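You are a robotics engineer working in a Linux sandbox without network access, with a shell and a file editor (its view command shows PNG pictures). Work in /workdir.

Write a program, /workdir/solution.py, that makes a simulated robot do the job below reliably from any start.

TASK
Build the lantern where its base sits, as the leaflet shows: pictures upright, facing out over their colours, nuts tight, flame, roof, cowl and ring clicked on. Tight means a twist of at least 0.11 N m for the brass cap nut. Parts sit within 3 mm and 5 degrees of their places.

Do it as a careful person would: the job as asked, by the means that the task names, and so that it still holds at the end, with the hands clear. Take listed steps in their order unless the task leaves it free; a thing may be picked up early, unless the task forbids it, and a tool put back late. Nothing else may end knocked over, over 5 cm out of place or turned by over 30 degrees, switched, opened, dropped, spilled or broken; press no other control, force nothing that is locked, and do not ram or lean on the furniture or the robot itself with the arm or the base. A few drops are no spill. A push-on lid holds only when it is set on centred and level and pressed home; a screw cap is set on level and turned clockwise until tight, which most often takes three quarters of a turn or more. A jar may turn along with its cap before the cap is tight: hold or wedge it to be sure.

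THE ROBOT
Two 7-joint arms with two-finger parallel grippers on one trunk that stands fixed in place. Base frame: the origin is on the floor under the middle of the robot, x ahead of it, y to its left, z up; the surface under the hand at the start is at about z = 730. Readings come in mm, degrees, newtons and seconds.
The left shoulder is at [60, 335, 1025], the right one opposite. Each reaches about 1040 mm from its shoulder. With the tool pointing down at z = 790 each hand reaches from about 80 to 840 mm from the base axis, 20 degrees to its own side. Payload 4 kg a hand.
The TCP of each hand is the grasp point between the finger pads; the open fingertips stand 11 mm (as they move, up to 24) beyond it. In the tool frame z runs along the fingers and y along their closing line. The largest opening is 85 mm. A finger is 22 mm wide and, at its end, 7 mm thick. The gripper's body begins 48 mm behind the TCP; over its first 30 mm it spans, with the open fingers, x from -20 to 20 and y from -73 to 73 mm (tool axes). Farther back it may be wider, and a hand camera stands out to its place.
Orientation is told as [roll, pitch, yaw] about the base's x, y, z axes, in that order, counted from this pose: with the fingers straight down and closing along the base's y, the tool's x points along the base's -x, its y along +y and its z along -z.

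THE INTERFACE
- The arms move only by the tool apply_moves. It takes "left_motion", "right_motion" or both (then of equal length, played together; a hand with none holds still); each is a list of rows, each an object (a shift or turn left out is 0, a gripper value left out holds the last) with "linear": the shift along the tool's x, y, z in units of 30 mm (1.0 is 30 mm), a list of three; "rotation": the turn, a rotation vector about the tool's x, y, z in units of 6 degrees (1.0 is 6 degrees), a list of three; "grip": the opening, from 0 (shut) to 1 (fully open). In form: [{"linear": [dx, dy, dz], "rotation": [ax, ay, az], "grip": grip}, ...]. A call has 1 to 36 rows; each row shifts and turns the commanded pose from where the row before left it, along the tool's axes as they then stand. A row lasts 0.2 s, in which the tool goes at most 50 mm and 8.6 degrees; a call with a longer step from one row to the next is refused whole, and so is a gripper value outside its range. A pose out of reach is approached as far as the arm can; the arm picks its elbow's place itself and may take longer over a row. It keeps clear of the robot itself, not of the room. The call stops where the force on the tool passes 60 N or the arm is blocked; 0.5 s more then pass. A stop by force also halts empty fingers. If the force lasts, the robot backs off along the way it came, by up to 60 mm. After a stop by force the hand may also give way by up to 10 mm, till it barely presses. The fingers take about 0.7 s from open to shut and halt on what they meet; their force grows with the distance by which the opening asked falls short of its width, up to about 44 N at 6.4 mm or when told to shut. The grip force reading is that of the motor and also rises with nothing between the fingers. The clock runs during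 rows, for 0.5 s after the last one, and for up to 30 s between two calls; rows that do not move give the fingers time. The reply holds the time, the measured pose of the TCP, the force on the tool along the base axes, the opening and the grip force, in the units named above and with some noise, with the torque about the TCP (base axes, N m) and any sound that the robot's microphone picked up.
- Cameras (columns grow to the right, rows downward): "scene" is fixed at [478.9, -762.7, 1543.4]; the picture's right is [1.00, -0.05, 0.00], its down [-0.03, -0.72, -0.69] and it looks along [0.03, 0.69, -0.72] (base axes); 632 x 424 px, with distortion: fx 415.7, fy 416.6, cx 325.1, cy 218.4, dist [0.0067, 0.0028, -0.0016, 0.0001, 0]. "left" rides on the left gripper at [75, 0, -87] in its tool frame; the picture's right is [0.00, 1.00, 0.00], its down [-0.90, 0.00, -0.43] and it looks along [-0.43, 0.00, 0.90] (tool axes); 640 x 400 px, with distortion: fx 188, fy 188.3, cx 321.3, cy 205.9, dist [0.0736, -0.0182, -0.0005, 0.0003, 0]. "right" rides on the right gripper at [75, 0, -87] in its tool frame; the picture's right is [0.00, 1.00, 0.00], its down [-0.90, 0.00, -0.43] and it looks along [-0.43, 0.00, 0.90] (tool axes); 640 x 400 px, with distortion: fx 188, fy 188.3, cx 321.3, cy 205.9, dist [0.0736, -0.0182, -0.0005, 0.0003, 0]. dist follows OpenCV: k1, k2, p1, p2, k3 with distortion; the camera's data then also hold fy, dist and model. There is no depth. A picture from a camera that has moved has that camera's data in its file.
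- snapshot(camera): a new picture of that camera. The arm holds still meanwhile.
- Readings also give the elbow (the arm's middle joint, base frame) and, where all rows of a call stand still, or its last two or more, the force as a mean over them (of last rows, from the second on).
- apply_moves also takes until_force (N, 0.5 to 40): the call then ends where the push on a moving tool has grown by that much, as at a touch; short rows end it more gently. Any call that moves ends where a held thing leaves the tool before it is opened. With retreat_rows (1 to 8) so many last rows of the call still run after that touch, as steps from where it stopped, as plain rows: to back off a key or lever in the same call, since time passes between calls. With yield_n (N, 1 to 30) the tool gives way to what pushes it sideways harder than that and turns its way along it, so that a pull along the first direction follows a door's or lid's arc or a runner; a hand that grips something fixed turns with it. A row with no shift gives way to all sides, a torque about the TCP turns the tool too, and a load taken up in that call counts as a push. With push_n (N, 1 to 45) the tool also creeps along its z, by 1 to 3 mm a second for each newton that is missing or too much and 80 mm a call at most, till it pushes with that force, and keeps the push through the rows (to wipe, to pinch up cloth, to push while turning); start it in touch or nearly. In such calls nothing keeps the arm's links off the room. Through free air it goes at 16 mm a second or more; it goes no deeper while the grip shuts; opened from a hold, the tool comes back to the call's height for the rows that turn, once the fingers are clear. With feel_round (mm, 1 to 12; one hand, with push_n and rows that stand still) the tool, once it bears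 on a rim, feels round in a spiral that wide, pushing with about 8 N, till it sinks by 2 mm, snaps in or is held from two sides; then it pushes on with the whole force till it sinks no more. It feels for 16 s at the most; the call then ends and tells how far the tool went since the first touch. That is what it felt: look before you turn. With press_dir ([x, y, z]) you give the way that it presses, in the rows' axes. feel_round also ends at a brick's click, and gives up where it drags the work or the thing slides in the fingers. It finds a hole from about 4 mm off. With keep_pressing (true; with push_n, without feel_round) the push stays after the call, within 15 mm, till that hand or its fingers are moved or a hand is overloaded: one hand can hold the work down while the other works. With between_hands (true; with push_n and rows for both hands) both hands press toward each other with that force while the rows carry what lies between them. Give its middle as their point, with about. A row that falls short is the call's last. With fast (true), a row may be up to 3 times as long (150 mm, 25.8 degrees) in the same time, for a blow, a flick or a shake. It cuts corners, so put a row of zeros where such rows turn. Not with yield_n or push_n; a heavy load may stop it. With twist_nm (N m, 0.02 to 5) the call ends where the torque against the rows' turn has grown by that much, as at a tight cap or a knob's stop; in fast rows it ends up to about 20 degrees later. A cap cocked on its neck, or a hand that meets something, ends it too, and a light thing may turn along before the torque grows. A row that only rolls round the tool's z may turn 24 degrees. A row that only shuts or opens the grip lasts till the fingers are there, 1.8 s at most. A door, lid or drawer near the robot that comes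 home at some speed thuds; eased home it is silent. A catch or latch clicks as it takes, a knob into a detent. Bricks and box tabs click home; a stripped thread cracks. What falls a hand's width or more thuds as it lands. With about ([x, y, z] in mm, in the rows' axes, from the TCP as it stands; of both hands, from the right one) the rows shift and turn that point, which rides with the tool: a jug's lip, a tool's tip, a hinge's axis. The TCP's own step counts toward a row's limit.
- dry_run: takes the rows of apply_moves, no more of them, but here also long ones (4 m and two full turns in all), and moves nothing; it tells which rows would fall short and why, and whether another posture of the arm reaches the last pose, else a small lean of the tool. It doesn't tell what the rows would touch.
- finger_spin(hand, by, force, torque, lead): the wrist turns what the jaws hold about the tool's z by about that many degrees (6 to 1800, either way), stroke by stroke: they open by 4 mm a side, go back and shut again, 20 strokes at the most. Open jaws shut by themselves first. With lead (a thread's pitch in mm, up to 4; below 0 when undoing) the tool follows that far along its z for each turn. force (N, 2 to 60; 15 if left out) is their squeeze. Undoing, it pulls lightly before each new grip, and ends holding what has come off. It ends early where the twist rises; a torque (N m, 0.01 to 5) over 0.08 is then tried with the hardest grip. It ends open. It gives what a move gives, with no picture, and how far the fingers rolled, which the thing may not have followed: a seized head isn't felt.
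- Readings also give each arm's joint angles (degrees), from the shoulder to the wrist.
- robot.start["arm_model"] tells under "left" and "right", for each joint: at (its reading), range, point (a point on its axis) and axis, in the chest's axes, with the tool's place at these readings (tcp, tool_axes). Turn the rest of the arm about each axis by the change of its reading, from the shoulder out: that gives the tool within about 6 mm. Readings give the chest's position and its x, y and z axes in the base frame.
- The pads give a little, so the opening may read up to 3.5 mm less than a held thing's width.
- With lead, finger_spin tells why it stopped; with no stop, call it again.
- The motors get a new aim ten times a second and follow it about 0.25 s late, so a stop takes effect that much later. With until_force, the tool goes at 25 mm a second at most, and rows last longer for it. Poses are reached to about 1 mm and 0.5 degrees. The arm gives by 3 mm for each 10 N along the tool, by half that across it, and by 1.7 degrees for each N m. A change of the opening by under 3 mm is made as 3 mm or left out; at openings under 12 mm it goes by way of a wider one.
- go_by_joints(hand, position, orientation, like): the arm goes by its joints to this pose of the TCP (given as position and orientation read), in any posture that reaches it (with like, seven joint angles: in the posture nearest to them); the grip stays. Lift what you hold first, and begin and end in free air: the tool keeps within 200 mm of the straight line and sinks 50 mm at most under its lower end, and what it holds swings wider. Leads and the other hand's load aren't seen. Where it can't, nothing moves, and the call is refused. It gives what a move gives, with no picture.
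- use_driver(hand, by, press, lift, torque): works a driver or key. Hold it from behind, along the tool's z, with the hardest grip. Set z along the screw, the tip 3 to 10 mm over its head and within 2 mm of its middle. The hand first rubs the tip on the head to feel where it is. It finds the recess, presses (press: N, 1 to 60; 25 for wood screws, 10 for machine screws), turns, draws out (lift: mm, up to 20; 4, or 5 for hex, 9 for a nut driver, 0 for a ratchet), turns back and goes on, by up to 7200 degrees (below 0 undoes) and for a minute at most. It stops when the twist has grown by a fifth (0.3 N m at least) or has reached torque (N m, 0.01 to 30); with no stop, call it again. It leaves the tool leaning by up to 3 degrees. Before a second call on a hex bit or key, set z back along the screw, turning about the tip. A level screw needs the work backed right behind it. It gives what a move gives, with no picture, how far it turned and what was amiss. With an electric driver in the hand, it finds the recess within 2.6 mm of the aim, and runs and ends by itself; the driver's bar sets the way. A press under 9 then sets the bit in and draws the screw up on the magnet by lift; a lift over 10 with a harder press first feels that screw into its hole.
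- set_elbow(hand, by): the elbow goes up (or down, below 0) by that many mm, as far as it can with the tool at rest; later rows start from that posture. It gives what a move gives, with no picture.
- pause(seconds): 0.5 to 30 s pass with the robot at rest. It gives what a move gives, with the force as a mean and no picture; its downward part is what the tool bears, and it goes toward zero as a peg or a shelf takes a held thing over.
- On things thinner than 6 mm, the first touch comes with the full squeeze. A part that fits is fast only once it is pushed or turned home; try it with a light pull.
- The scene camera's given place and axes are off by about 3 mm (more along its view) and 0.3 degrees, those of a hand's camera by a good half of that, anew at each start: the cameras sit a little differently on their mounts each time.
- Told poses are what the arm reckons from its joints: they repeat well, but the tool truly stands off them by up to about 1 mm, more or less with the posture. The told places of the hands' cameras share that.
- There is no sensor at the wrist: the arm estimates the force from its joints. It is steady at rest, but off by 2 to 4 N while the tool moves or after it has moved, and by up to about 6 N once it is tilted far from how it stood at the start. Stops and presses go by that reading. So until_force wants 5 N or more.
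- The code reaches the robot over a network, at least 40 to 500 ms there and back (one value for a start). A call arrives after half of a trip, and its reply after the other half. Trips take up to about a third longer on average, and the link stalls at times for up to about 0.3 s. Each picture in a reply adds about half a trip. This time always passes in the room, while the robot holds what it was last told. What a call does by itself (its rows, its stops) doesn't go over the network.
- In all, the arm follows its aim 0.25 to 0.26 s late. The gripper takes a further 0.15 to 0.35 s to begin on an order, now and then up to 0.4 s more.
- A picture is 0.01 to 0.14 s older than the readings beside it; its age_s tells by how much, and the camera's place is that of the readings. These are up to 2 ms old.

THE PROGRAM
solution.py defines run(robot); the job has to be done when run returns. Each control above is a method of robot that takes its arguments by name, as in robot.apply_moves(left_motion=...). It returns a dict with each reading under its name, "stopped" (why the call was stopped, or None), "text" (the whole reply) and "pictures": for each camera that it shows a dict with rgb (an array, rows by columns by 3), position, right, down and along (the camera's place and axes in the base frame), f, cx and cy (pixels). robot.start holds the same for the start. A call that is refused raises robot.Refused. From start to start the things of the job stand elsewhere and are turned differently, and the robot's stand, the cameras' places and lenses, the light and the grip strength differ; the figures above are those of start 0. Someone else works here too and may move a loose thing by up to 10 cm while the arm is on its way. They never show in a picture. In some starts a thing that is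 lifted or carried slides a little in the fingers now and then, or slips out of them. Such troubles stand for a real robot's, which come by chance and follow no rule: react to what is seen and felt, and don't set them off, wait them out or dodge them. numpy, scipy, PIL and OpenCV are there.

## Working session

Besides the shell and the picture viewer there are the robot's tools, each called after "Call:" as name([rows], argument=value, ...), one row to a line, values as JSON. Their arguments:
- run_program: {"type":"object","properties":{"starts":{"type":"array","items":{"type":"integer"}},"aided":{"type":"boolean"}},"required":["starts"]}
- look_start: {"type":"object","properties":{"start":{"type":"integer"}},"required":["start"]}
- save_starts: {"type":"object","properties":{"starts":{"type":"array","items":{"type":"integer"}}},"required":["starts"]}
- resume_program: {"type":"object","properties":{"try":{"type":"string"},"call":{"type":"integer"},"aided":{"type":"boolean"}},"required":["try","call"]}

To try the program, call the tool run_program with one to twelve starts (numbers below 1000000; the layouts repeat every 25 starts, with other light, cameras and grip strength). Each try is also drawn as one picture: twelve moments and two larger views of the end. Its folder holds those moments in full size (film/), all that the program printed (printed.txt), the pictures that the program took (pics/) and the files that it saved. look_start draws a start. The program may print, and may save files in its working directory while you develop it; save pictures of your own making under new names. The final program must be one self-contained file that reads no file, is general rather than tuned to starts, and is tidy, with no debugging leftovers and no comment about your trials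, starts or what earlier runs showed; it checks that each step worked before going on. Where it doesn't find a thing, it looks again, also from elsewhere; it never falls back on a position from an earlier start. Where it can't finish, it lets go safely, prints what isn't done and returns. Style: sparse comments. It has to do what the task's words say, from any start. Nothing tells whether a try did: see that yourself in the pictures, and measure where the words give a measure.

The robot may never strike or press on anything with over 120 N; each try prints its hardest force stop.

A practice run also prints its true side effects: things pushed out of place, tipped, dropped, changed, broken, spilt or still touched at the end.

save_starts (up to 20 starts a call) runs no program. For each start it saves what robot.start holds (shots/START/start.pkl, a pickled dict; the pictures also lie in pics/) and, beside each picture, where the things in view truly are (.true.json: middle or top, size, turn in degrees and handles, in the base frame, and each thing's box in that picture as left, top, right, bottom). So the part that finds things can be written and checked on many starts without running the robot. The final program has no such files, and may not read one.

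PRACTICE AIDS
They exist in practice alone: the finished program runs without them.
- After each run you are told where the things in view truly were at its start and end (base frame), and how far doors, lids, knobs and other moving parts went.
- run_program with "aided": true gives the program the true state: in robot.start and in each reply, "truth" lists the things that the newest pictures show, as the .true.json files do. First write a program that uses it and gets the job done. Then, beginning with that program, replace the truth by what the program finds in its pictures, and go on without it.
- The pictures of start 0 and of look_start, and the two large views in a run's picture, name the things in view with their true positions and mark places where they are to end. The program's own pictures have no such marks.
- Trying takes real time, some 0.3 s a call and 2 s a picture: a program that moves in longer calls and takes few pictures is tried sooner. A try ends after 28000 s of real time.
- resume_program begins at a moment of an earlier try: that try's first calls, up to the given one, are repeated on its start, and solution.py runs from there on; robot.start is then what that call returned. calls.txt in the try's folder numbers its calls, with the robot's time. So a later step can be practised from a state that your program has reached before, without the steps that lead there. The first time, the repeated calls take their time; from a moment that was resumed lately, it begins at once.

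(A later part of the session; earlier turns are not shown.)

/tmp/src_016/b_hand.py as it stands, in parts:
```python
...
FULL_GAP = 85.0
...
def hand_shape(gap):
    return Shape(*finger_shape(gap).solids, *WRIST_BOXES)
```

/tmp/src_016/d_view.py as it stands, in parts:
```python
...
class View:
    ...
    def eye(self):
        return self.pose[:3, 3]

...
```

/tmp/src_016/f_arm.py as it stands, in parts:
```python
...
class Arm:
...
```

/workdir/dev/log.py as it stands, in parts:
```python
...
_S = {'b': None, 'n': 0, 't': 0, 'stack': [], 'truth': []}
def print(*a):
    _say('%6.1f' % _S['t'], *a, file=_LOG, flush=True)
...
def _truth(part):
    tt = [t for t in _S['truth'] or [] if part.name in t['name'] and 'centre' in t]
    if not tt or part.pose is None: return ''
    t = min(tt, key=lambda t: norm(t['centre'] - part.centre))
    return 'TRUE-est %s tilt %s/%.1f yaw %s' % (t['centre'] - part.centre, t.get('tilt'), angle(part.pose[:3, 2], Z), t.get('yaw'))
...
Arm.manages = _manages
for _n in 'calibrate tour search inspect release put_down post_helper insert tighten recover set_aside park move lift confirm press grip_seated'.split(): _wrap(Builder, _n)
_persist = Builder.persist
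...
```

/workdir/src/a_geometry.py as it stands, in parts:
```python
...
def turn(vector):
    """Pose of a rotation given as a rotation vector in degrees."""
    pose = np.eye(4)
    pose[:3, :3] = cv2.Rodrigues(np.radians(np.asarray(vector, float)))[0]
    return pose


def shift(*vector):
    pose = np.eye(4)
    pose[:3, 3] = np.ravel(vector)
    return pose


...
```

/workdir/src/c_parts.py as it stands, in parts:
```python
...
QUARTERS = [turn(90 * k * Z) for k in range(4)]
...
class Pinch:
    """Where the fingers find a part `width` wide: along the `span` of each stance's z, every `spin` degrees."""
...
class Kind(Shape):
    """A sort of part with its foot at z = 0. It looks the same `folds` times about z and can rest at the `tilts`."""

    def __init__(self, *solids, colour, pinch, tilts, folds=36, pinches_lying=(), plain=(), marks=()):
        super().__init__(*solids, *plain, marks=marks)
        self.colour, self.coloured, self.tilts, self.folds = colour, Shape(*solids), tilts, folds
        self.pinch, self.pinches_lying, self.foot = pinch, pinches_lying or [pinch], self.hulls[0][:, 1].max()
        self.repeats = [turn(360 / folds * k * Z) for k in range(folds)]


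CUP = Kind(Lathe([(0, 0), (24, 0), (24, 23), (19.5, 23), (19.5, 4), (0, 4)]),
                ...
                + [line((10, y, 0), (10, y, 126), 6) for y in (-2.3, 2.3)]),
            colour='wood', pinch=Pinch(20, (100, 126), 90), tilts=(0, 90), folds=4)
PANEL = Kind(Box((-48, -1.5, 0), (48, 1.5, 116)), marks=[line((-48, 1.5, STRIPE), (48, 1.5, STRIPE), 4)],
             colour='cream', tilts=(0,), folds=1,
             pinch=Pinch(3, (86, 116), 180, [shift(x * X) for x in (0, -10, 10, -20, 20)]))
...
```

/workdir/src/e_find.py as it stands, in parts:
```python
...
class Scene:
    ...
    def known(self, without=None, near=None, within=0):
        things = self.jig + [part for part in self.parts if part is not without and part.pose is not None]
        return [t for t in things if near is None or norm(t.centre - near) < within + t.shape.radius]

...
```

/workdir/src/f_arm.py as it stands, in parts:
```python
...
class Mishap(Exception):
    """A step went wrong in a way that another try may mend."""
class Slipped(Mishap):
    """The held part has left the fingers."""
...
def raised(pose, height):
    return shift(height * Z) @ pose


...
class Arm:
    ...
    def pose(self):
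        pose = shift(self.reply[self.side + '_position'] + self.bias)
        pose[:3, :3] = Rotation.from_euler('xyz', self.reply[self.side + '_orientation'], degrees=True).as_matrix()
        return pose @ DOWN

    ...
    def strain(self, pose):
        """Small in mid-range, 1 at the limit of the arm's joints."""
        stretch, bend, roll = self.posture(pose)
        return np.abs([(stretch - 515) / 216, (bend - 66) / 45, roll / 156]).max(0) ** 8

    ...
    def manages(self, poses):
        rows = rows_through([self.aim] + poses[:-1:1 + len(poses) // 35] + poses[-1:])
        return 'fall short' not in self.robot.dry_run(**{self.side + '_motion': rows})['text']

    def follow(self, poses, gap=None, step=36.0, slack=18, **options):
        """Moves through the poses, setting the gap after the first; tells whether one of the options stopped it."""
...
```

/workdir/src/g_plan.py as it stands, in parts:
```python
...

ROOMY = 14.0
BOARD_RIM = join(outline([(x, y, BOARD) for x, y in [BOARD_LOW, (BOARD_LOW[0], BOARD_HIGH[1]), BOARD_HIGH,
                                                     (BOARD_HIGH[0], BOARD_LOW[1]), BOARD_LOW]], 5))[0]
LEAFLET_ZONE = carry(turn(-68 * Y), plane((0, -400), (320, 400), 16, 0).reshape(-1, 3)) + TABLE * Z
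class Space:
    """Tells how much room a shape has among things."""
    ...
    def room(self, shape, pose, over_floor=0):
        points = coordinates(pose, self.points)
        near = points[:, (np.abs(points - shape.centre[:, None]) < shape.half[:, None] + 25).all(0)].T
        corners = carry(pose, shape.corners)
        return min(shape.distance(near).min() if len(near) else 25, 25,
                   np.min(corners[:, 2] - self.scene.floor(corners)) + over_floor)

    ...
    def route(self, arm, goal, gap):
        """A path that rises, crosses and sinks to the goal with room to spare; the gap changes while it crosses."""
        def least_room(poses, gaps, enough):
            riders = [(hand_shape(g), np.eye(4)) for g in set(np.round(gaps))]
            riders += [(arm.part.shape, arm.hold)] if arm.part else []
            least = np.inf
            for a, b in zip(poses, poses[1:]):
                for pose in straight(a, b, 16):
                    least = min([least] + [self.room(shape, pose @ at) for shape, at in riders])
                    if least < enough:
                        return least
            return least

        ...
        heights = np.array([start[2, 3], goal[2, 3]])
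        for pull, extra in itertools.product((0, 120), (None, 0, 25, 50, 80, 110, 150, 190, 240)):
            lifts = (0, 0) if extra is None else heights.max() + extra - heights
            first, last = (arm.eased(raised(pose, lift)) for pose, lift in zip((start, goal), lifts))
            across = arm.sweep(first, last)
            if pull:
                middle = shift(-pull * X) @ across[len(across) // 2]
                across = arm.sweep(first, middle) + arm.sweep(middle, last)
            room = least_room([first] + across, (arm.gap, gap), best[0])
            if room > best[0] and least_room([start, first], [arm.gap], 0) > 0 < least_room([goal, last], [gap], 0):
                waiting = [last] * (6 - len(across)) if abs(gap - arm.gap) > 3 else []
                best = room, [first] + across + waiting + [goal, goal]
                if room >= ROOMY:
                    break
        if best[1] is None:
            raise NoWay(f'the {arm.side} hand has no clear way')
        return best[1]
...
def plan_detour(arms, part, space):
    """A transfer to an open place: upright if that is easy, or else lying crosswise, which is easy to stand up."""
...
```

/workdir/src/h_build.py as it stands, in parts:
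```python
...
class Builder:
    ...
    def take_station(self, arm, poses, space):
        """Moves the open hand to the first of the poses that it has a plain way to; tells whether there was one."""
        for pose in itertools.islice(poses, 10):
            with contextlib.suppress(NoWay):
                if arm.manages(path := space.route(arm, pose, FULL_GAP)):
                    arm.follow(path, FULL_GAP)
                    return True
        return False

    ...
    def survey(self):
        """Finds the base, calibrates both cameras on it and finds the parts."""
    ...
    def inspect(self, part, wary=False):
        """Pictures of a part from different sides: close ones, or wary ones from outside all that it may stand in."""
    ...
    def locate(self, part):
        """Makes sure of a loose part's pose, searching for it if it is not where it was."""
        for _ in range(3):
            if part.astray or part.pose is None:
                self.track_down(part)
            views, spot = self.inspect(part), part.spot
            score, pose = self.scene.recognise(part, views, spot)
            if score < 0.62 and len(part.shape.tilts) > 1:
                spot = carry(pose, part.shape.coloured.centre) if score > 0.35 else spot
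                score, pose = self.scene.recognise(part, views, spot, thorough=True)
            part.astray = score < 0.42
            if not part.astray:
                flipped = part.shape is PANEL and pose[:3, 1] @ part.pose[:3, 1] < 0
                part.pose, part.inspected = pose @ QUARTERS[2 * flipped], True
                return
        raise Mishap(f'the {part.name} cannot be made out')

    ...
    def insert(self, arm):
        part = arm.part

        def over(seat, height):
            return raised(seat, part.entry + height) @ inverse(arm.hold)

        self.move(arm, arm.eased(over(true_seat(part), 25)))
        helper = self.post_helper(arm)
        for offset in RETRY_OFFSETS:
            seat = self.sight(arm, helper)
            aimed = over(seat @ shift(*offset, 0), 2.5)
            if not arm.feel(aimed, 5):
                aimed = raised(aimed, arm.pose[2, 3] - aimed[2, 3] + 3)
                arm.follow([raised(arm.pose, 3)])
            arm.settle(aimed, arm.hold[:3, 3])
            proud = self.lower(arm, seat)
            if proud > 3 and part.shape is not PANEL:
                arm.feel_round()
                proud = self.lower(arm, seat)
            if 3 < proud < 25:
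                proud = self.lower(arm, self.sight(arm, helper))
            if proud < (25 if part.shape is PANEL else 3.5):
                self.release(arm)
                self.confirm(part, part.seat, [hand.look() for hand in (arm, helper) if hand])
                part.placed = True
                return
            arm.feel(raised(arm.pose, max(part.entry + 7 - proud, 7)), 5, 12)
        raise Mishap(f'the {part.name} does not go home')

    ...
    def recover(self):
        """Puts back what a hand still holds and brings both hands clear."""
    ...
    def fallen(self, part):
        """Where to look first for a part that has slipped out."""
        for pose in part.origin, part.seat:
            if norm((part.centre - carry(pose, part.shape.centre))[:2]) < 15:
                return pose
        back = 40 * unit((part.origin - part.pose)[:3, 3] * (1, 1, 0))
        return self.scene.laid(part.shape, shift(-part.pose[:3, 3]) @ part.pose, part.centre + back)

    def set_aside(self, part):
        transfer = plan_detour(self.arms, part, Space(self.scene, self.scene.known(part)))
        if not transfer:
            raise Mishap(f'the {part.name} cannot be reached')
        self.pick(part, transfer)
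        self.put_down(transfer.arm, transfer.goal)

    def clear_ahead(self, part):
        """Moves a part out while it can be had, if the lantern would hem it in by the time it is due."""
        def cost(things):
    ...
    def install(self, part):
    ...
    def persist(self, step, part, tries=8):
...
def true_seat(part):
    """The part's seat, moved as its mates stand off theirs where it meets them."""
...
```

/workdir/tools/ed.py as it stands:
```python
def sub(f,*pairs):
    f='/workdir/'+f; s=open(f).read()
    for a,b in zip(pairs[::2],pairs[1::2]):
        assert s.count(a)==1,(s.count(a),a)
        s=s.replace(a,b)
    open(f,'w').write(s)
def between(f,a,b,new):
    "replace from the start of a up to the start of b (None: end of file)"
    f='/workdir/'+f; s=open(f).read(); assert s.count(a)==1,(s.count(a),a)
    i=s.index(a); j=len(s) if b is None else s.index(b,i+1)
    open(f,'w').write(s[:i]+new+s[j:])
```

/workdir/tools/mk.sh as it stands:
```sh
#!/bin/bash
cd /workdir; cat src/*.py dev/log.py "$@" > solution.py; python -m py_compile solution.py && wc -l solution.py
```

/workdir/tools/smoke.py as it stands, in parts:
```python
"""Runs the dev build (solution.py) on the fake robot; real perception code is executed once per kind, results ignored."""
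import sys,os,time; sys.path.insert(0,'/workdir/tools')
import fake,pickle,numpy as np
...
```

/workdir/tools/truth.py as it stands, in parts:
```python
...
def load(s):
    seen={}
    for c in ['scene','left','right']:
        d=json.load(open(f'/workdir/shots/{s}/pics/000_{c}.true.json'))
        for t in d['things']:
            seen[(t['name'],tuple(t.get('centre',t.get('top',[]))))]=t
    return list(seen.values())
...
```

```bash
cd /workdir && cat > /tmp/e.py <<'E'
import sys; sys.path.insert(0,'/workdir/tools')
from ed import *
sub('src/g_plan.py',
"""        def least_room(poses, gaps, enough):
            riders = [(hand_shape(g), np.eye(4)) for g in set(np.round(gaps))]
            riders += [(arm.part.shape, arm.hold)] if arm.part else []
""","""        def least_room(poses, gaps, enough, sag=0):
            riders = [(hand_shape(g), np.eye(4), 0) for g in set(np.round(gaps))]
            riders += [(arm.part.shape, arm.hold, sag * min(arm.part.shape.half[2] / 30, 1))] if arm.part else []
""",
"self.room(shape, pose @ at) for shape, at in riders]","self.room(shape, raised(pose @ at, -low)) for shape, at, low in riders]",
"room = least_room([first] + across, (arm.gap, gap), best[0])","room = least_room([first] + across, (arm.gap, gap), best[0], SLIDE)",
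"ROOMY = 14.0\n","ROOMY = 14.0\nSLIDE = 15.0\n")
sub('src/h_build.py',"over(true_seat(part), 25)","over(true_seat(part), 30)",
"""    def set_aside(self, part):
        transfer = plan_detour(self.arms, part, Space(self.scene, self.scene.known(part)))
        if not transfer:
            raise Mishap(f'the {part.name} cannot be reached')
""","""    def set_aside(self, part):
        space, options = Space(self.scene, self.scene.known(part)), []
        for part.pose in part.pose @ part.shape.flips:
            if transfer := plan_detour(self.arms, part, space):
                options.append((transfer, part.pose))
        if not options:
            raise Mishap(f'the {part.name} cannot be reached')
        transfer, part.pose = min(options, key=lambda option: option[0].cost)
""",
"""                flipped = part.shape is PANEL and pose[:3, 1] @ part.pose[:3, 1] < 0
                part.pose, part.inspected = pose @ QUARTERS[2 * flipped], True
""","""                flipped = part.shape is PANEL and pose[:3, 1] @ part.pose[:3, 1] < 0
                part.pose = max(pose @ QUARTERS[2 * flipped] @ part.shape.flips, key=lambda pose: pose[2, 2])
                part.inspected = True
""")
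sub('src/c_parts.py',
'''It looks the same `folds` times about z and can rest at the `tilts`."""''',
'''It looks the same `folds` times about z and can rest at the `tilts`."""''',
"pinches_lying=(), plain=(), marks=()):","pinches_lying=(), plain=(), marks=(), reversible=False):",
"""        self.repeats = [turn(360 / folds * k * Z) for k in range(folds)]
""","""        self.repeats = [turn(360 / folds * k * Z) for k in range(folds)]
        self.flips = [np.eye(4), shift(2 * self.centre) @ turn(180 * X)][:1 + reversible]
""",
"""pinch=Pinch(20, (100, 126), 90), tilts=(0, 90), folds=4)""",
"""pinch=Pinch(20, (100, 126), 90), tilts=(0, 90), folds=4, reversible=True,
            pinches_lying=[Pinch(20, (100, 126), 90, [shift(-z * Z) for z in (0, 25, 50)])])""")
E
python /tmp/e.py
cat > exp/drop.py <<'E'

_DROP = {'row': None}
_send = Arm.send
def _dropping(self, rows, **k):
    if _DROP['row'] is not None and self.part and _S['stack'][-2:] == ['insert', 'move']:
        n, _DROP['row'] = min(_DROP['row'], len(rows) - 1), None
        rows = [dict(r) for r in rows[:n + 3]]; rows[n]['grip'] = (self.gap + 7) / 85
        part, self.part = self.part, None
        _send(self, rows); self.aim = self.pose; part.pose = self.pose @ self.hold
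        _send(self, [{'grip': 0}]); print('DROPPED', part.name, 'row', n, self.pose[:3, 3], _truth(part))
        raise Slipped(f'the {part.name} slipped out')
    return _send(self, rows, **k)
Arm.send = _dropping
E
cat > exp/x17.py <<'E'

def _exp(self):
    global LIMIT, TRIES, GO_ON
    LIMIT, TRIES, GO_ON = 1100, 2, 9
    rs = np.random.RandomState(_START)
    self.survey(); P = self.scene.parts
    for p in P[4:8]:
        if _START % 2: _DROP['row'] = rs.randint(0, 9); TRIES = 3
        self.persist(self.install, p)
    if _START % 2: return
    for p in P[8:12]:
        _DROP['row'] = rs.randint(0, 9)
        try: self.install(p)
        except Slipped:
            p.pose = self.fallen(p); self.recover()
            vs = self.inspect(p, wary=True)
            tr = [t for v in vs for t in pickle.load(open('v/%d.pkl' % v.n, 'rb'))['truth'] or [] if t['name'] == p.name]
            print('PANEL', p.name, [v.n for v in vs], tr[:1])
            p.pose = None
    self.recover()
Builder.build = _exp
E
sed -i "s/'calibrate tour search inspect/'calibrate tour search track_down inspect/" dev/log.py
tools/mk.sh && OMP_NUM_THREADS=1 python tools/smoke.py 8 && tools/mk.sh exp/drop.py exp/x17.py
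```

```text
2005 solution.py
 628.1 GAVE UP flower panel Traceback (most recent call last):
  File "/workdir/solution.py", line 1984, in _go_on
    return _persist(self, step, part, TRIES)
  File "/workdir/solution.py", line 1828, in persist
    return step(part)
  File "/workdir/solution.py", line 1951, in g
    out = f(self, *a, **k)
  File "/workdir/solution.py", line 1811, in install
    self.insert(transfer.arm)
    ~~~~~~~~~~~^^^^^^^^^^^^^^
  File "/workdir/solution.py", line 1951, in g
    out = f(self, *a, **k)
  File "/workdir/solution.py", line 1681, in insert
--
 670.6 GAVE UP wave panel Traceback (most recent call last):
  File "/workdir/solution.py", line 1984, in _go_on
    return _persist(self, step, part, TRIES)
  File "/workdir/solution.py", line 1828, in persist
    return step(part)
  File "/workdir/solution.py", line 1951, in g
    out = f(self, *a, **k)
  File "/workdir/solution.py", line 1811, in install
    self.insert(transfer.arm)
    ~~~~~~~~~~~^^^^^^^^^^^^^^
  File "/workdir/solution.py", line 1951, in g
    out = f(self, *a, **k)
  File "/workdir/solution.py", line 1681, in insert
8
   strain left [326.  12.  64.]
   strain left [319.  13. 104.]
   strain left [319.  13. 104.]
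   strain left [326.  12.  64.]
   strain right [350.  14. -19.]
   strain right [334.   9. -70.]
   strain right [322.  14.  56.]
   strain right [322.  14.  56.]
   strain right [334.   9. -70.]
   strain right [350.  14. -19.]
   strain right [254.  13. -34.]
   strain right [227.  15. -98.]
   strain right [206.  26.  47.]
   strain right [208.  34.  31.]
   strain right [214.  40.  21.]
   strain right [224.  47.  14.]
   strain right [239.  52.   9.]
   strain right [258.  57.   7.]
   strain right [303.   9. -90.]
   strain right [323.  12. -24.]
GAVE UP flower panel
GAVE UP wave panel
GUARD
sim 670 calls 224 pics 82
2039 solution.py
```

```bash
cd /workdir && grep -A32 -m1 Traceback /tmp/smoke_start8/log.txt | tail -18; sed -n '/def post_helper/,/def lower/p' src/h_build.py
```

```text
    out = f(self, *a, **k)
  File "/workdir/solution.py", line 1662, in post_helper
    [part.centre - carry(arm.pose, CAMERA_AT)] + edgewise(part), crowding)
                                                 ~~~~~~~~^^^^^^
  File "/workdir/solution.py", line 1856, in edgewise
    return [part.pose[:3, 0]] * 4 * (part.shape is PANEL and part.pose[2, 2] > 0.9)
           ~~~~~~~~~~~~~~~~~~~~~~~^~~~~~~~~~~~~~~~~~~~~~~~~~~~~~~~~~~~~~~~~~~~~~~~~
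TypeError: can't multiply sequence by non-int of type 'numpy.bool'

 629.1     l lift 1 {'until_force': 12} [ 657.5  -20.  1020.8] [  0.  18. 180.] F [0 0 0] M [0, 0, 0] g 3 0 q [1 1 1 1 1 1 1]
 630.5     l lift 3  [ 657.5  -20.  1040.8] [  0.  18. 180.] F [0 0 0] M [0, 0, 0] g 3 0 q [1 1 1 1 1 1 1]
 635.5     l move 21  [665.  112.5 889.8] [ -0.  18. -90.] F [0 0 0] M [0, 0, 0] g 3 0 q [1 1 1 1 1 1 1]
 637.9     l put_down 8 {'until_force': 7} [665.  112.5 851.8] [ -0.  18. -90.] F [0 0 0] M [0, 0, 0] g 3 0 q [1 1 1 1 1 1 1]
 639.7     l put_down 5 {'until_force': 7} [665.  112.5 847.3] [ -0.  18. -90.] F [0 0 0] M [0, 0, 0] g 3 0 q [1 1 1 1 1 1 1]
 640.7     l put_down 1  [665.  112.5 847.3] [ -0.  18. -90.] F [0 0 0] M [0, 0, 0] g 3 0 q [1 1 1 1 1 1 1]
 642.2     l release 1  [665.  112.5 847.3] [ -0.  18. -90.] F [0 0 0] M [0, 0, 0] g 13.000000000000002 0 q [1 1 1 1 1 1 1]
 644.0     l release 5  [665.  112.5 892.3] [ -0.  18. -90.] F [0 0 0] M [0, 0, 0] g 13.000000000000002 0 q [1 1 1 1 1 1 1]
 648.4     l move 18  [ 449.8  525.5 1000. ] [  0.   0. 180.] F [0 0 0] M [0, 0, 0] g 13.000000000000002 0 q [1 1 1 1 1 1 1]
    def post_helper(self, arm):
        """Brings the free hand's camera to where it sees the held part and its mates from the side."""
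        helper, part = self.other(arm), arm.part
        wide, _, high = part.shape.corners.max(0)
        targets = carry(part.pose, [(x * wide, 0, z) for x in (-0.8, 0, 0.8) for z in (-20, 0, high / 3, high / 1.5)])
        lowered = Thing(arm.hand.shape, part.seat @ inverse(arm.hold))
        space = Space(self.scene, self.scene.known() + [arm.hand, lowered])
        bones = cKDTree(np.vstack([arm.bones(arm.pose), arm.bones(lowered.pose)]))

        def crowding(pose):
            berth = bones.query(helper.bones(pose))[0].min()
            return np.inf if berth < 160 else max(220 - berth, 0) / 40

        poses = space.viewpoints(helper, targets, [part, lowered], 110 + 0.6 * part.shape.radius, 65,
                                 [part.centre - carry(arm.pose, CAMERA_AT)] + edgewise(part), crowding)
        return helper if self.take_station(helper, poses, space) else None

    def lower(self, arm, seat):
```

```bash
cd /workdir && cat > /tmp/e.py <<'E'
import sys; sys.path.insert(0,'/workdir/tools')
from ed import *
sub('src/h_build.py',
"    return [part.pose[:3, 0]] * 4 * (part.shape is PANEL and part.pose[2, 2] > 0.9)",
"    return [part.pose[:3, 0]] * 4 if part.shape is PANEL and part.pose[2, 2] > 0.9 else []",
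"""                if arm.manages(path := space.route(arm, pose, FULL_GAP)):
                    arm.follow(path, FULL_GAP)
""","""                path = space.route(arm, pose, FULL_GAP)
                if arm.strain(np.array(path)).max() < 2.5 + arm.strain(path[0]) and arm.manages(path):
                    arm.follow(path, FULL_GAP)
""",
"itertools.islice(poses, 10)","itertools.islice(poses, 15)")
E
python /tmp/e.py; tools/mk.sh && time OMP_NUM_THREADS=1 python tools/smoke.py 8 | tail -22;  grep -c "look .*post_helper\|look .*sight" /tmp/smoke_start8/log.txt; grep -c SIGHT /tmp/smoke_start8/log.txt; tools/mk.sh exp/drop.py exp/x17.py
```

```text
2006 solution.py
20
   strain right [410.  12. -52.]
   strain right [424.   7. -76.]
   strain right [438.   4.  41.]
   strain right [453.   7. -14.]
   strain right [469.  12. -35.]
   strain right [299.  12.  68.]
   strain right [312.  10. -56.]
sim 1391 calls 480 pics 169
40
20
2040 solution.py
real	0m54.350s
user	0m53.973s
sys	0m0.324s
```

Call:
run_program(starts=[200,201,202,203,204,205,206,207,208,209,210,211], aided=true)

```text
start 200: the program ran to its end; ended at 458 s after 287 calls; force stops 0; side effects: none; picture: runs/017_start200/film.png
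truly, at the start (base frame, mm): candle cup middle [473.0, -390.0, 750.0], turned 27.0 degrees; candle body middle [605.0, -315.0, 759.0], turned 180.0 degrees; battery middle [612.0, -425.0, 743.0], turned 1.0 degrees; grooved post middle [760.0, 310.0, 802.0], turned -90.0 degrees; grooved post middle [760.0, 250.0, 802.0], turned -90.0 degrees; grooved post middle [760.0, 190.0, 802.0], turned -90.0 degrees; grooved post middle [760.0, 130.0, 802.0], turned -90.0 degrees; leaf panel middle [665.0, 280.0, 797.0], turned -90.0 degrees; sun panel middle [560.0, 165.0, 797.0], turned -90.0 degrees; wave panel middle [560.0, 280.0, 797.0], turned -90.0 degrees; flower panel middle [665.0, 165.0, 797.0], turned -90.0 degrees; top frame middle [715.0, -310.0, 755.0], turned -90.0 degrees; flame top middle [500.0, -310.0, 758.0], turned 18.0 degrees; brass cap nut middle [821.0, 60.0, 740.0], turned -74.0 degrees; brass cap nut middle [515.0, 256.0, 749.0], turned -169.0 degrees; brass cap nut middle [473.0, 157.0, 749.0], turned 22.0 degrees
truly, at the end (base frame, mm): candle cup middle [473.0, -390.0, 750.0], turned 27.0 degrees; candle body middle [605.0, -315.0, 759.0], turned 180.0 degrees; battery middle [612.0, -425.0, 743.0], turned 1.0 degrees; grooved post middle [604.0, 29.0, 814.0], turned -90.0 degrees; grooved post middle [605.0, -81.0, 814.0], turned -180.0 degrees; grooved post middle [715.0, 29.0, 814.0], turned -90.0 degrees; grooved post middle [715.0, -80.0, 814.0], turned -89.0 degrees; leaf panel middle [650.0, 131.0, 826.0], turned -94.0 degrees; sun panel middle [540.0, 142.0, 759.0], turned -84.0 degrees; wave panel middle [617.0, 247.0, 765.0], turned -90.0 degrees; flower panel middle [622.0, 82.0, 780.0], turned 0.0 degrees; top frame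 middle [715.0, -310.0, 755.0], turned -90.0 degrees; flame top middle [502.0, -309.0, 758.0], turned 33.0 degrees; brass cap nut middle [821.0, 60.0, 740.0], turned -74.0 degrees; brass cap nut middle [515.0, 256.0, 749.0], turned -169.0 degrees; brass cap nut middle [473.0, 157.0, 749.0], turned 23.0 degrees

start 201: the program ran to its end; ended at 1102 s after 413 calls; force stops 0; side effects: none; picture: runs/017_start201/film.png
truly, at the start (base frame, mm): candle cup middle [582.0, -347.0, 750.0], turned -84.0 degrees; candle body middle [732.0, -551.0, 750.0], turned 51.0 degrees; battery middle [536.0, -528.0, 743.0], turned 3.0 degrees; grooved post middle [760.0, 210.0, 802.0], turned -90.0 degrees; grooved post middle [760.0, 150.0, 802.0], turned -90.0 degrees; grooved post middle [760.0, 90.0, 802.0], turned -90.0 degrees; grooved post middle [760.0, 30.0, 802.0], turned -90.0 degrees; leaf panel middle [665.0, 180.0, 797.0], turned -90.0 degrees; sun panel middle [560.0, 65.0, 797.0], turned -90.0 degrees; wave panel middle [560.0, 180.0, 797.0], turned -90.0 degrees; flower panel middle [665.0, 65.0, 797.0], turned -90.0 degrees; top frame middle [715.0, -410.0, 755.0], turned -90.0 degrees; flame top middle [487.0, -393.0, 758.0], turned -98.0 degrees; brass cap nut middle [529.0, 153.0, 749.0], turned 117.0 degrees; brass cap nut middle [762.0, -159.0, 749.0], turned 170.0 degrees; brass cap nut middle [479.0, -150.0, 749.0], turned -6.0 degrees
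truly, at the end (base frame, mm): candle cup middle [582.0, -347.0, 750.0], turned -84.0 degrees; candle body middle [732.0, -551.0, 750.0], turned 51.0 degrees; battery middle [536.0, -528.0, 743.0], turned 3.0 degrees; grooved post middle [703.0, 141.0, 790.0], turned -160.0 degrees; grooved post middle [795.0, 82.0, 769.0], turned -129.0 degrees; grooved post middle [824.0, 16.0, 740.0], turned -68.0 degrees; grooved post middle [796.0, 112.0, 749.0], turned -5.0 degrees; leaf panel middle [662.0, 180.0, 797.0], turned -90.0 degrees; sun panel middle [560.0, 65.0, 797.0], turned -90.0 degrees; wave panel middle [560.0, 180.0, 797.0], turned -90.0 degrees; flower panel middle [662.0, 65.0, 797.0], turned -90.0 degrees; top frame middle [715.0, -410.0, 755.0], turned -90.0 degrees; flame top middle [487.0, -396.0, 758.0], turned -95.0 degrees; brass cap nut middle [529.0, 153.0, 749.0], turned 117.0 degrees; brass cap nut middle [762.0, -159.0, 749.0], turned 170.0 degrees; brass cap nut middle [479.0, -150.0, 749.0], turned -6.0 degrees
GAVE UP post
GAVE UP post
GAVE UP post
GUARD

start 202: the program ran to its end; ended at 530 s after 307 calls; force stops 0; side effects: none; picture: runs/017_start202/film.png
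truly, at the start (base frame, mm): candle cup middle [454.0, -247.0, 749.0], turned 164.0 degrees; candle body middle [518.0, -341.0, 759.0], turned 114.0 degrees; battery middle [739.0, -405.0, 755.0], turned -80.0 degrees; grooved post middle [760.0, 360.0, 802.0], turned -90.0 degrees; grooved post middle [760.0, 300.0, 802.0], turned -90.0 degrees; grooved post middle [760.0, 240.0, 802.0], turned -90.0 degrees; grooved post middle [760.0, 180.0, 802.0], turned -90.0 degrees; leaf panel middle [665.0, 330.0, 797.0], turned -90.0 degrees; sun panel middle [560.0, 215.0, 797.0], turned -90.0 degrees; wave panel middle [560.0, 330.0, 797.0], turned -90.0 degrees; flower panel middle [665.0, 215.0, 797.0], turned -90.0 degrees; top frame middle [715.0, -260.0, 755.0], turned -90.0 degrees; flame top middle [526.0, -205.0, 758.0], turned 55.0 degrees; brass cap nut middle [486.0, -2.0, 749.0], turned 40.0 degrees; brass cap nut middle [474.0, 55.0, 749.0], turned 44.0 degrees; brass cap nut middle [523.0, 232.0, 749.0], turned -148.0 degrees
truly, at the end (base frame, mm): candle cup middle [453.0, -247.0, 749.0], turned 164.0 degrees; candle body middle [518.0, -341.0, 759.0], turned 114.0 degrees; battery middle [739.0, -405.0, 755.0], turned -80.0 degrees; grooved post middle [606.0, 80.0, 814.0], turned -91.0 degrees; grooved post middle [605.0, -30.0, 814.0], turned 180.0 degrees; grooved post middle [716.0, 78.0, 814.0], turned -90.0 degrees; grooved post middle [715.0, -32.0, 814.0], turned -91.0 degrees; leaf panel middle [594.0, 211.0, 755.0], turned -91.0 degrees; sun panel middle [630.0, 75.0, 807.0], turned -122.0 degrees; wave panel middle [560.0, 329.0, 797.0], turned -90.0 degrees; flower panel middle [666.0, 212.0, 797.0], turned -90.0 degrees; top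 frame middle [715.0, -261.0, 755.0], turned -90.0 degrees; flame top middle [529.0, -206.0, 758.0], turned -17.0 degrees; brass cap nut middle [486.0, -2.0, 749.0], turned 40.0 degrees; brass cap nut middle [474.0, 55.0, 749.0], turned 44.0 degrees; brass cap nut middle [523.0, 232.0, 749.0], turned -148.0 degrees

start 203: the program ran to its end; ended at 961 s after 466 calls; force stops 0; side effects: none; picture: runs/017_start203/film.png
truly, at the start (base frame, mm): candle cup middle [605.0, -240.0, 750.0], turned 180.0 degrees; candle body middle [503.0, -466.0, 750.0], turned 126.0 degrees; battery middle [543.0, -430.0, 743.0], turned 180.0 degrees; grooved post middle [760.0, 310.0, 802.0], turned -90.0 degrees; grooved post middle [760.0, 250.0, 802.0], turned -90.0 degrees; grooved post middle [760.0, 190.0, 802.0], turned -90.0 degrees; grooved post middle [760.0, 130.0, 802.0], turned -90.0 degrees; leaf panel middle [665.0, 280.0, 797.0], turned -90.0 degrees; sun panel middle [560.0, 165.0, 797.0], turned -90.0 degrees; wave panel middle [560.0, 280.0, 797.0], turned -90.0 degrees; flower panel middle [665.0, 165.0, 797.0], turned -90.0 degrees; top frame middle [715.0, -310.0, 755.0], turned -90.0 degrees; flame top middle [516.0, -285.0, 758.0], turned -21.0 degrees; brass cap nut middle [473.0, -14.0, 749.0], turned 143.0 degrees; brass cap nut middle [554.0, -214.0, 749.0], turned -138.0 degrees; brass cap nut middle [772.0, -61.0, 749.0], turned -12.0 degrees
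truly, at the end (base frame, mm): candle cup middle [605.0, -240.0, 750.0], turned 180.0 degrees; candle body middle [503.0, -466.0, 750.0], turned 126.0 degrees; battery middle [543.0, -430.0, 743.0], turned 180.0 degrees; grooved post middle [606.0, 30.0, 814.0], turned 90.0 degrees; grooved post middle [606.0, -81.0, 814.0], turned -180.0 degrees; grooved post middle [715.0, 29.0, 814.0], turned -90.0 degrees; grooved post middle [715.0, -81.0, 814.0], turned 0.0 degrees; leaf panel middle [665.0, 280.0, 797.0], turned -90.0 degrees; sun panel middle [560.0, 165.0, 797.0], turned -90.0 degrees; wave panel middle [560.0, 280.0, 797.0], turned -90.0 degrees; flower panel middle [665.0, 165.0, 797.0], turned -90.0 degrees; top frame middle [715.0, -310.0, 755.0], turned -90.0 degrees; flame top middle [518.0, -283.0, 758.0], turned 50.0 degrees; brass cap nut middle [473.0, -14.0, 749.0], turned 143.0 degrees; brass cap nut middle [554.0, -214.0, 749.0], turned -138.0 degrees; brass cap nut middle [772.0, -61.0, 749.0], turned -12.0 degrees

start 204: the program ran to its end; ended at 515 s after 286 calls; force stops 0; side effects: none; picture: runs/017_start204/film.png
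truly, at the start (base frame, mm): candle cup middle [473.0, -157.0, 750.0], turned -41.0 degrees; candle body middle [605.0, -295.0, 759.0], turned 150.0 degrees; battery middle [532.0, -383.0, 743.0], turned 1.0 degrees; grooved post middle [760.0, 360.0, 802.0], turned -90.0 degrees; grooved post middle [760.0, 300.0, 802.0], turned -90.0 degrees; grooved post middle [760.0, 240.0, 802.0], turned -90.0 degrees; grooved post middle [760.0, 180.0, 802.0], turned -90.0 degrees; leaf panel middle [665.0, 330.0, 797.0], turned -90.0 degrees; sun panel middle [560.0, 215.0, 797.0], turned -90.0 degrees; wave panel middle [560.0, 330.0, 797.0], turned -90.0 degrees; flower panel middle [665.0, 215.0, 797.0], turned -90.0 degrees; top frame middle [715.0, -260.0, 755.0], turned -90.0 degrees; flame top middle [459.0, 50.0, 758.0], turned -117.0 degrees; brass cap nut middle [439.0, 250.0, 740.0], turned 82.0 degrees; brass cap nut middle [695.0, 150.0, 749.0], turned -33.0 degrees; brass cap nut middle [448.0, -7.0, 740.0], turned -150.0 degrees
truly, at the end (base frame, mm): candle cup middle [473.0, -157.0, 750.0], turned -41.0 degrees; candle body middle [605.0, -295.0, 759.0], turned 150.0 degrees; battery middle [532.0, -383.0, 743.0], turned 1.0 degrees; grooved post middle [605.0, 79.0, 814.0], turned -91.0 degrees; grooved post middle [605.0, -31.0, 814.0], turned -180.0 degrees; grooved post middle [716.0, 79.0, 814.0], turned -90.0 degrees; grooved post middle [716.0, -30.0, 814.0], turned -90.0 degrees; leaf panel middle [609.0, 345.0, 765.0], turned -90.0 degrees; sun panel middle [602.0, 327.0, 753.0], turned -1.0 degrees; wave panel middle [652.0, 177.0, 760.0], turned 131.0 degrees; flower panel middle [728.0, 278.0, 771.0], turned -37.0 degrees; top frame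 middle [715.0, -260.0, 755.0], turned -90.0 degrees; flame top middle [458.0, 47.0, 758.0], turned -99.0 degrees; brass cap nut middle [439.0, 250.0, 740.0], turned 82.0 degrees; brass cap nut middle [448.0, -7.0, 740.0], turned -150.0 degrees; lantern roof middle [740.0, -125.0, 773.0], turned -180.0 degrees

start 205: the program ran to its end; ended at 689 s after 398 calls; force stops 0; side effects: none; picture: runs/017_start205/film.png
truly, at the start (base frame, mm): candle cup middle [627.0, -89.0, 750.0], turned -179.0 degrees; candle body middle [606.0, -411.0, 750.0], turned -41.0 degrees; battery middle [583.0, -332.0, 764.0], turned 110.0 degrees; grooved post middle [760.0, 360.0, 802.0], turned -90.0 degrees; grooved post middle [760.0, 300.0, 802.0], turned -90.0 degrees; grooved post middle [760.0, 240.0, 802.0], turned -90.0 degrees; grooved post middle [760.0, 180.0, 802.0], turned -90.0 degrees; leaf panel middle [665.0, 330.0, 797.0], turned -90.0 degrees; sun panel middle [560.0, 215.0, 797.0], turned -90.0 degrees; wave panel middle [560.0, 330.0, 797.0], turned -90.0 degrees; flower panel middle [665.0, 215.0, 797.0], turned -90.0 degrees; top frame middle [715.0, -260.0, 755.0], turned -90.0 degrees; flame top middle [475.0, -324.0, 758.0], turned -50.0 degrees; brass cap nut middle [468.0, 180.0, 749.0], turned -35.0 degrees; brass cap nut middle [516.0, 149.0, 749.0], turned 77.0 degrees; brass cap nut middle [483.0, 330.0, 749.0], turned 25.0 degrees
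truly, at the end (base frame, mm): candle cup middle [627.0, -89.0, 750.0], turned -179.0 degrees; candle body middle [606.0, -411.0, 750.0], turned -41.0 degrees; battery middle [583.0, -332.0, 764.0], turned 110.0 degrees; grooved post middle [606.0, 79.0, 814.0], turned 90.0 degrees; grooved post middle [606.0, -31.0, 814.0], turned 180.0 degrees; grooved post middle [716.0, 80.0, 814.0], turned -90.0 degrees; grooved post middle [716.0, -30.0, 814.0], turned -90.0 degrees; leaf panel middle [665.0, 330.0, 797.0], turned -90.0 degrees; sun panel middle [560.0, 215.0, 797.0], turned -90.0 degrees; wave panel middle [560.0, 330.0, 797.0], turned -90.0 degrees; flower panel middle [665.0, 215.0, 797.0], turned -90.0 degrees; top frame middle [715.0, -260.0, 755.0], turned -90.0 degrees; flame top middle [475.0, -324.0, 758.0], turned -50.0 degrees; brass cap nut middle [468.0, 180.0, 749.0], turned -35.0 degrees; brass cap nut middle [516.0, 149.0, 749.0], turned 77.0 degrees; brass cap nut middle [483.0, 330.0, 749.0], turned 25.0 degrees

start 206: the program ran to its end; ended at 526 s after 288 calls; force stops 0; side effects: none; picture: runs/017_start206/film.png
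truly, at the start (base frame, mm): candle cup middle [536.0, -287.0, 750.0], turned -10.0 degrees; candle body middle [641.0, -451.0, 750.0], turned -42.0 degrees; battery middle [516.0, -373.0, 764.0], turned 42.0 degrees; grooved post middle [760.0, 310.0, 802.0], turned -90.0 degrees; grooved post middle [760.0, 250.0, 802.0], turned -90.0 degrees; grooved post middle [760.0, 190.0, 802.0], turned -90.0 degrees; grooved post middle [760.0, 130.0, 802.0], turned -90.0 degrees; leaf panel middle [665.0, 280.0, 797.0], turned -90.0 degrees; sun panel middle [560.0, 165.0, 797.0], turned -90.0 degrees; wave panel middle [560.0, 280.0, 797.0], turned -90.0 degrees; flower panel middle [665.0, 165.0, 797.0], turned -90.0 degrees; top frame middle [715.0, -310.0, 755.0], turned -90.0 degrees; flame top middle [451.0, -247.0, 749.0], turned -3.0 degrees; brass cap nut middle [517.0, 359.0, 740.0], turned -114.0 degrees; brass cap nut middle [651.0, 78.0, 749.0], turned -166.0 degrees; brass cap nut middle [486.0, 210.0, 749.0], turned -82.0 degrees
truly, at the end (base frame, mm): candle cup middle [536.0, -287.0, 750.0], turned -10.0 degrees; candle body middle [641.0, -451.0, 750.0], turned -42.0 degrees; battery middle [516.0, -373.0, 764.0], turned 42.0 degrees; grooved post middle [604.0, 28.0, 814.0], turned -90.0 degrees; grooved post middle [605.0, -81.0, 814.0], turned 178.0 degrees; grooved post middle [715.0, 30.0, 814.0], turned -90.0 degrees; grooved post middle [715.0, -81.0, 814.0], turned -90.0 degrees; leaf panel middle [651.0, 122.0, 760.0], turned 63.0 degrees; sun panel middle [638.0, 45.0, 800.0], turned 16.0 degrees; wave panel middle [563.0, 278.0, 797.0], turned -90.0 degrees; flower panel middle [670.0, -29.0, 760.0], turned 130.0 degrees; top frame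 middle [715.0, -310.0, 755.0], turned -90.0 degrees; flame top middle [451.0, -247.0, 749.0], turned -3.0 degrees; brass cap nut middle [517.0, 359.0, 740.0], turned -114.0 degrees; brass cap nut middle [486.0, 210.0, 749.0], turned -82.0 degrees; brass cap nut middle [621.0, -246.0, 749.0], turned -5.0 degrees

start 207: the program ran to its end; ended at 1100 s after 392 calls; force stops 0; side effects: none; picture: runs/017_start207/film.png
truly, at the start (base frame, mm): candle cup middle [562.0, -296.0, 750.0], turned -87.0 degrees; candle body middle [665.0, -474.0, 750.0], turned 22.0 degrees; battery middle [649.0, -532.0, 755.0], turned -110.0 degrees; grooved post middle [760.0, 260.0, 802.0], turned -90.0 degrees; grooved post middle [760.0, 200.0, 802.0], turned -90.0 degrees; grooved post middle [760.0, 140.0, 802.0], turned -90.0 degrees; grooved post middle [760.0, 80.0, 802.0], turned -90.0 degrees; leaf panel middle [665.0, 230.0, 797.0], turned -90.0 degrees; sun panel middle [560.0, 115.0, 797.0], turned -90.0 degrees; wave panel middle [560.0, 230.0, 797.0], turned -90.0 degrees; flower panel middle [665.0, 115.0, 797.0], turned -90.0 degrees; top frame middle [715.0, -360.0, 755.0], turned -90.0 degrees; flame top middle [484.0, -222.0, 758.0], turned 38.0 degrees; brass cap nut middle [499.0, -99.0, 749.0], turned 106.0 degrees; brass cap nut middle [633.0, 85.0, 749.0], turned 27.0 degrees; brass cap nut middle [442.0, 175.0, 740.0], turned 92.0 degrees
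truly, at the end (base frame, mm): candle cup middle [562.0, -296.0, 750.0], turned -87.0 degrees; candle body middle [665.0, -474.0, 750.0], turned 22.0 degrees; battery middle [649.0, -532.0, 755.0], turned -110.0 degrees; grooved post middle [847.0, 273.0, 745.0], turned -85.0 degrees; grooved post middle [699.0, 157.0, 799.0], turned -104.0 degrees; grooved post middle [817.0, 191.0, 740.0], turned -172.0 degrees; grooved post middle [715.0, -131.0, 814.0], turned 0.0 degrees; leaf panel middle [665.0, 230.0, 797.0], turned -90.0 degrees; sun panel middle [560.0, 115.0, 797.0], turned -90.0 degrees; flower panel middle [662.0, 115.0, 797.0], turned -90.0 degrees; top frame middle [715.0, -360.0, 755.0], turned -90.0 degrees; flame top middle [485.0, -220.0, 758.0], turned 52.0 degrees; brass cap nut middle [499.0, -99.0, 749.0], turned 106.0 degrees; brass cap nut middle [633.0, 85.0, 749.0], turned 27.0 degrees; brass cap nut middle [442.0, 175.0, 740.0], turned 92.0 degrees; brass cap nut middle [477.0, -360.0, 749.0], turned -89.0 degrees
GAVE UP post
GAVE UP post
GUARD

start 208: the program ran to its end; ended at 492 s after 292 calls; force stops 0; side effects: none; picture: runs/017_start208/film.png
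truly, at the start (base frame, mm): candle cup middle [606.0, -280.0, 750.0], turned -90.0 degrees; candle body middle [630.0, -478.0, 749.0], turned -173.0 degrees; battery middle [686.0, -564.0, 755.0], turned 125.0 degrees; grooved post middle [760.0, 260.0, 802.0], turned -90.0 degrees; grooved post middle [760.0, 200.0, 802.0], turned -90.0 degrees; grooved post middle [760.0, 140.0, 802.0], turned -90.0 degrees; grooved post middle [760.0, 80.0, 802.0], turned -90.0 degrees; leaf panel middle [665.0, 230.0, 797.0], turned -90.0 degrees; sun panel middle [560.0, 115.0, 797.0], turned -90.0 degrees; wave panel middle [560.0, 230.0, 797.0], turned -90.0 degrees; flower panel middle [665.0, 115.0, 797.0], turned -90.0 degrees; top frame middle [715.0, -360.0, 755.0], turned -90.0 degrees; flame top middle [576.0, -340.0, 758.0], turned 56.0 degrees; brass cap nut middle [448.0, -118.0, 743.0], turned -69.0 degrees; brass cap nut middle [480.0, -15.0, 749.0], turned -85.0 degrees; brass cap nut middle [491.0, 114.0, 749.0], turned 114.0 degrees
truly, at the end (base frame, mm): candle cup middle [606.0, -280.0, 750.0], turned -90.0 degrees; candle body middle [630.0, -478.0, 749.0], turned -173.0 degrees; battery middle [686.0, -564.0, 755.0], turned 125.0 degrees; grooved post middle [605.0, -21.0, 814.0], turned -89.0 degrees; grooved post middle [604.0, -130.0, 814.0], turned -180.0 degrees; leaf panel middle [710.0, 395.0, 731.0], turned 0.0 degrees; sun panel middle [538.0, 82.0, 765.0], turned -130.0 degrees; wave panel middle [629.0, 151.0, 762.0], turned -156.0 degrees; flower panel middle [589.0, 49.0, 760.0], turned -47.0 degrees; top frame middle [715.0, -360.0, 755.0], turned -90.0 degrees; flame top middle [579.0, -342.0, 758.0], turned -27.0 degrees; brass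 cap nut middle [448.0, -118.0, 743.0], turned -69.0 degrees; brass cap nut middle [480.0, -15.0, 749.0], turned -85.0 degrees; brass cap nut middle [483.0, 119.0, 749.0], turned 118.0 degrees; brass cap nut middle [526.0, -200.0, 749.0], turned -107.0 degrees; chimney cowl middle [465.0, -260.0, 753.0], turned -174.0 degrees

start 209: the program ran to its end; ended at 1103 s after 514 calls; force stops 0; side effects: none; picture: runs/017_start209/film.png
truly, at the start (base frame, mm): candle cup middle [786.0, 44.0, 750.0], turned 140.0 degrees; candle body middle [599.0, -407.0, 750.0], turned -49.0 degrees; battery middle [663.0, -386.0, 755.0], turned 168.0 degrees; grooved post middle [760.0, 360.0, 802.0], turned -90.0 degrees; grooved post middle [760.0, 300.0, 802.0], turned -90.0 degrees; grooved post middle [760.0, 240.0, 802.0], turned -90.0 degrees; grooved post middle [760.0, 180.0, 802.0], turned -90.0 degrees; leaf panel middle [665.0, 330.0, 797.0], turned -90.0 degrees; sun panel middle [560.0, 215.0, 797.0], turned -90.0 degrees; wave panel middle [560.0, 330.0, 797.0], turned -90.0 degrees; flower panel middle [665.0, 215.0, 797.0], turned -90.0 degrees; top frame middle [715.0, -260.0, 755.0], turned -90.0 degrees; flame top middle [471.0, 28.0, 758.0], turned 61.0 degrees; brass cap nut middle [518.0, 377.0, 749.0], turned 91.0 degrees; brass cap nut middle [439.0, 231.0, 740.0], turned -72.0 degrees; brass cap nut middle [660.0, -75.0, 749.0], turned 99.0 degrees
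truly, at the end (base frame, mm): candle cup middle [786.0, 44.0, 750.0], turned 140.0 degrees; candle body middle [599.0, -407.0, 750.0], turned -49.0 degrees; battery middle [663.0, -386.0, 755.0], turned 168.0 degrees; grooved post middle [760.0, 360.0, 802.0], turned -90.0 degrees; grooved post middle [760.0, 300.0, 802.0], turned -90.0 degrees; grooved post middle [749.0, 250.0, 825.0], turned -90.0 degrees; grooved post middle [715.0, -30.0, 814.0], turned -90.0 degrees; leaf panel middle [665.0, 330.0, 797.0], turned -90.0 degrees; sun panel middle [560.0, 215.0, 797.0], turned -90.0 degrees; wave panel middle [560.0, 330.0, 797.0], turned -90.0 degrees; flower panel middle [665.0, 215.0, 797.0], turned -90.0 degrees; top frame middle [715.0, -260.0, 755.0], turned -90.0 degrees; flame top middle [473.0, 30.0, 758.0], turned 47.0 degrees; brass cap nut middle [518.0, 377.0, 749.0], turned 91.0 degrees; brass cap nut middle [439.0, 231.0, 740.0], turned -72.0 degrees; brass cap nut middle [660.0, -75.0, 749.0], turned 99.0 degrees
GUARD

start 210: the program ran to its end; ended at 524 s after 285 calls; force stops 0; side effects: lantern wave on the floor; picture: runs/017_start210/film.png
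truly, at the start (base frame, mm): candle cup middle [529.0, -228.0, 750.0], turned 3.0 degrees; candle body middle [606.0, -356.0, 759.0], turned -155.0 degrees; battery middle [585.0, -487.0, 755.0], turned 155.0 degrees; grooved post middle [760.0, 310.0, 802.0], turned -90.0 degrees; grooved post middle [760.0, 250.0, 802.0], turned -90.0 degrees; grooved post middle [760.0, 190.0, 802.0], turned -90.0 degrees; grooved post middle [760.0, 130.0, 802.0], turned -90.0 degrees; leaf panel middle [665.0, 280.0, 797.0], turned -90.0 degrees; sun panel middle [560.0, 165.0, 797.0], turned -90.0 degrees; wave panel middle [560.0, 280.0, 797.0], turned -90.0 degrees; flower panel middle [665.0, 165.0, 797.0], turned -90.0 degrees; top frame middle [715.0, -310.0, 755.0], turned -90.0 degrees; flame top middle [469.0, -263.0, 758.0], turned -11.0 degrees; brass cap nut middle [500.0, -25.0, 749.0], turned 86.0 degrees; brass cap nut middle [837.0, 118.0, 740.0], turned 178.0 degrees; brass cap nut middle [445.0, 132.0, 740.0], turned 161.0 degrees
truly, at the end (base frame, mm): candle cup middle [529.0, -228.0, 750.0], turned 3.0 degrees; candle body middle [606.0, -356.0, 759.0], turned -155.0 degrees; battery middle [585.0, -487.0, 755.0], turned 155.0 degrees; grooved post middle [605.0, 30.0, 814.0], turned -89.0 degrees; grooved post middle [605.0, -80.0, 814.0], turned -180.0 degrees; grooved post middle [715.0, 30.0, 814.0], turned -90.0 degrees; grooved post middle [715.0, -80.0, 814.0], turned -90.0 degrees; leaf panel middle [665.0, 276.0, 797.0], turned -90.0 degrees; sun panel middle [649.0, 111.0, 763.0], turned -120.0 degrees; flower panel middle [659.0, 83.0, 760.0], turned -35.0 degrees; top frame middle [715.0, -310.0, 755.0], turned -90.0 degrees; flame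 top middle [472.0, -263.0, 758.0], turned 1.0 degrees; brass cap nut middle [500.0, -25.0, 749.0], turned 86.0 degrees; brass cap nut middle [837.0, 118.0, 740.0], turned 178.0 degrees; brass cap nut middle [445.0, 132.0, 740.0], turned 161.0 degrees; brass cap nut middle [787.0, -82.0, 749.0], turned 128.0 degrees

start 211: the program ran to its end; ended at 1133 s after 450 calls; force stops 0; side effects: none; picture: runs/017_start211/film.png
truly, at the start (base frame, mm): candle cup middle [572.0, -246.0, 750.0], turned 179.0 degrees; candle body middle [600.0, -488.0, 750.0], turned -179.0 degrees; battery middle [589.0, -356.0, 764.0], turned -36.0 degrees; grooved post middle [760.0, 310.0, 802.0], turned -90.0 degrees; grooved post middle [760.0, 250.0, 802.0], turned -90.0 degrees; grooved post middle [760.0, 190.0, 802.0], turned -90.0 degrees; grooved post middle [760.0, 130.0, 802.0], turned -90.0 degrees; leaf panel middle [665.0, 280.0, 797.0], turned -90.0 degrees; sun panel middle [560.0, 165.0, 797.0], turned -90.0 degrees; wave panel middle [560.0, 280.0, 797.0], turned -90.0 degrees; flower panel middle [665.0, 165.0, 797.0], turned -90.0 degrees; top frame middle [715.0, -310.0, 755.0], turned -90.0 degrees; flame top middle [606.0, -147.0, 758.0], turned 155.0 degrees; brass cap nut middle [472.0, -221.0, 749.0], turned -54.0 degrees; brass cap nut middle [740.0, 91.0, 749.0], turned -150.0 degrees; brass cap nut middle [479.0, 172.0, 749.0], turned 25.0 degrees
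truly, at the end (base frame, mm): candle cup middle [572.0, -246.0, 750.0], turned 179.0 degrees; candle body middle [600.0, -488.0, 750.0], turned -179.0 degrees; battery middle [589.0, -356.0, 764.0], turned -36.0 degrees; grooved post middle [760.0, 310.0, 802.0], turned -90.0 degrees; grooved post middle [689.0, 172.0, 802.0], turned -107.0 degrees; grooved post middle [715.0, 29.0, 814.0], turned -90.0 degrees; grooved post middle [715.0, -81.0, 814.0], turned 180.0 degrees; leaf panel middle [665.0, 280.0, 797.0], turned -90.0 degrees; sun panel middle [560.0, 165.0, 797.0], turned -90.0 degrees; wave panel middle [560.0, 280.0, 797.0], turned -90.0 degrees; flower panel middle [662.0, 165.0, 797.0], turned -90.0 degrees; top frame middle [715.0, -310.0, 755.0], turned -90.0 degrees; flame top middle [606.0, -147.0, 758.0], turned 155.0 degrees; brass cap nut middle [472.0, -221.0, 749.0], turned -54.0 degrees; brass cap nut middle [740.0, 91.0, 749.0], turned -150.0 degrees; brass cap nut middle [479.0, 172.0, 749.0], turned 25.0 degrees
GUARD
```

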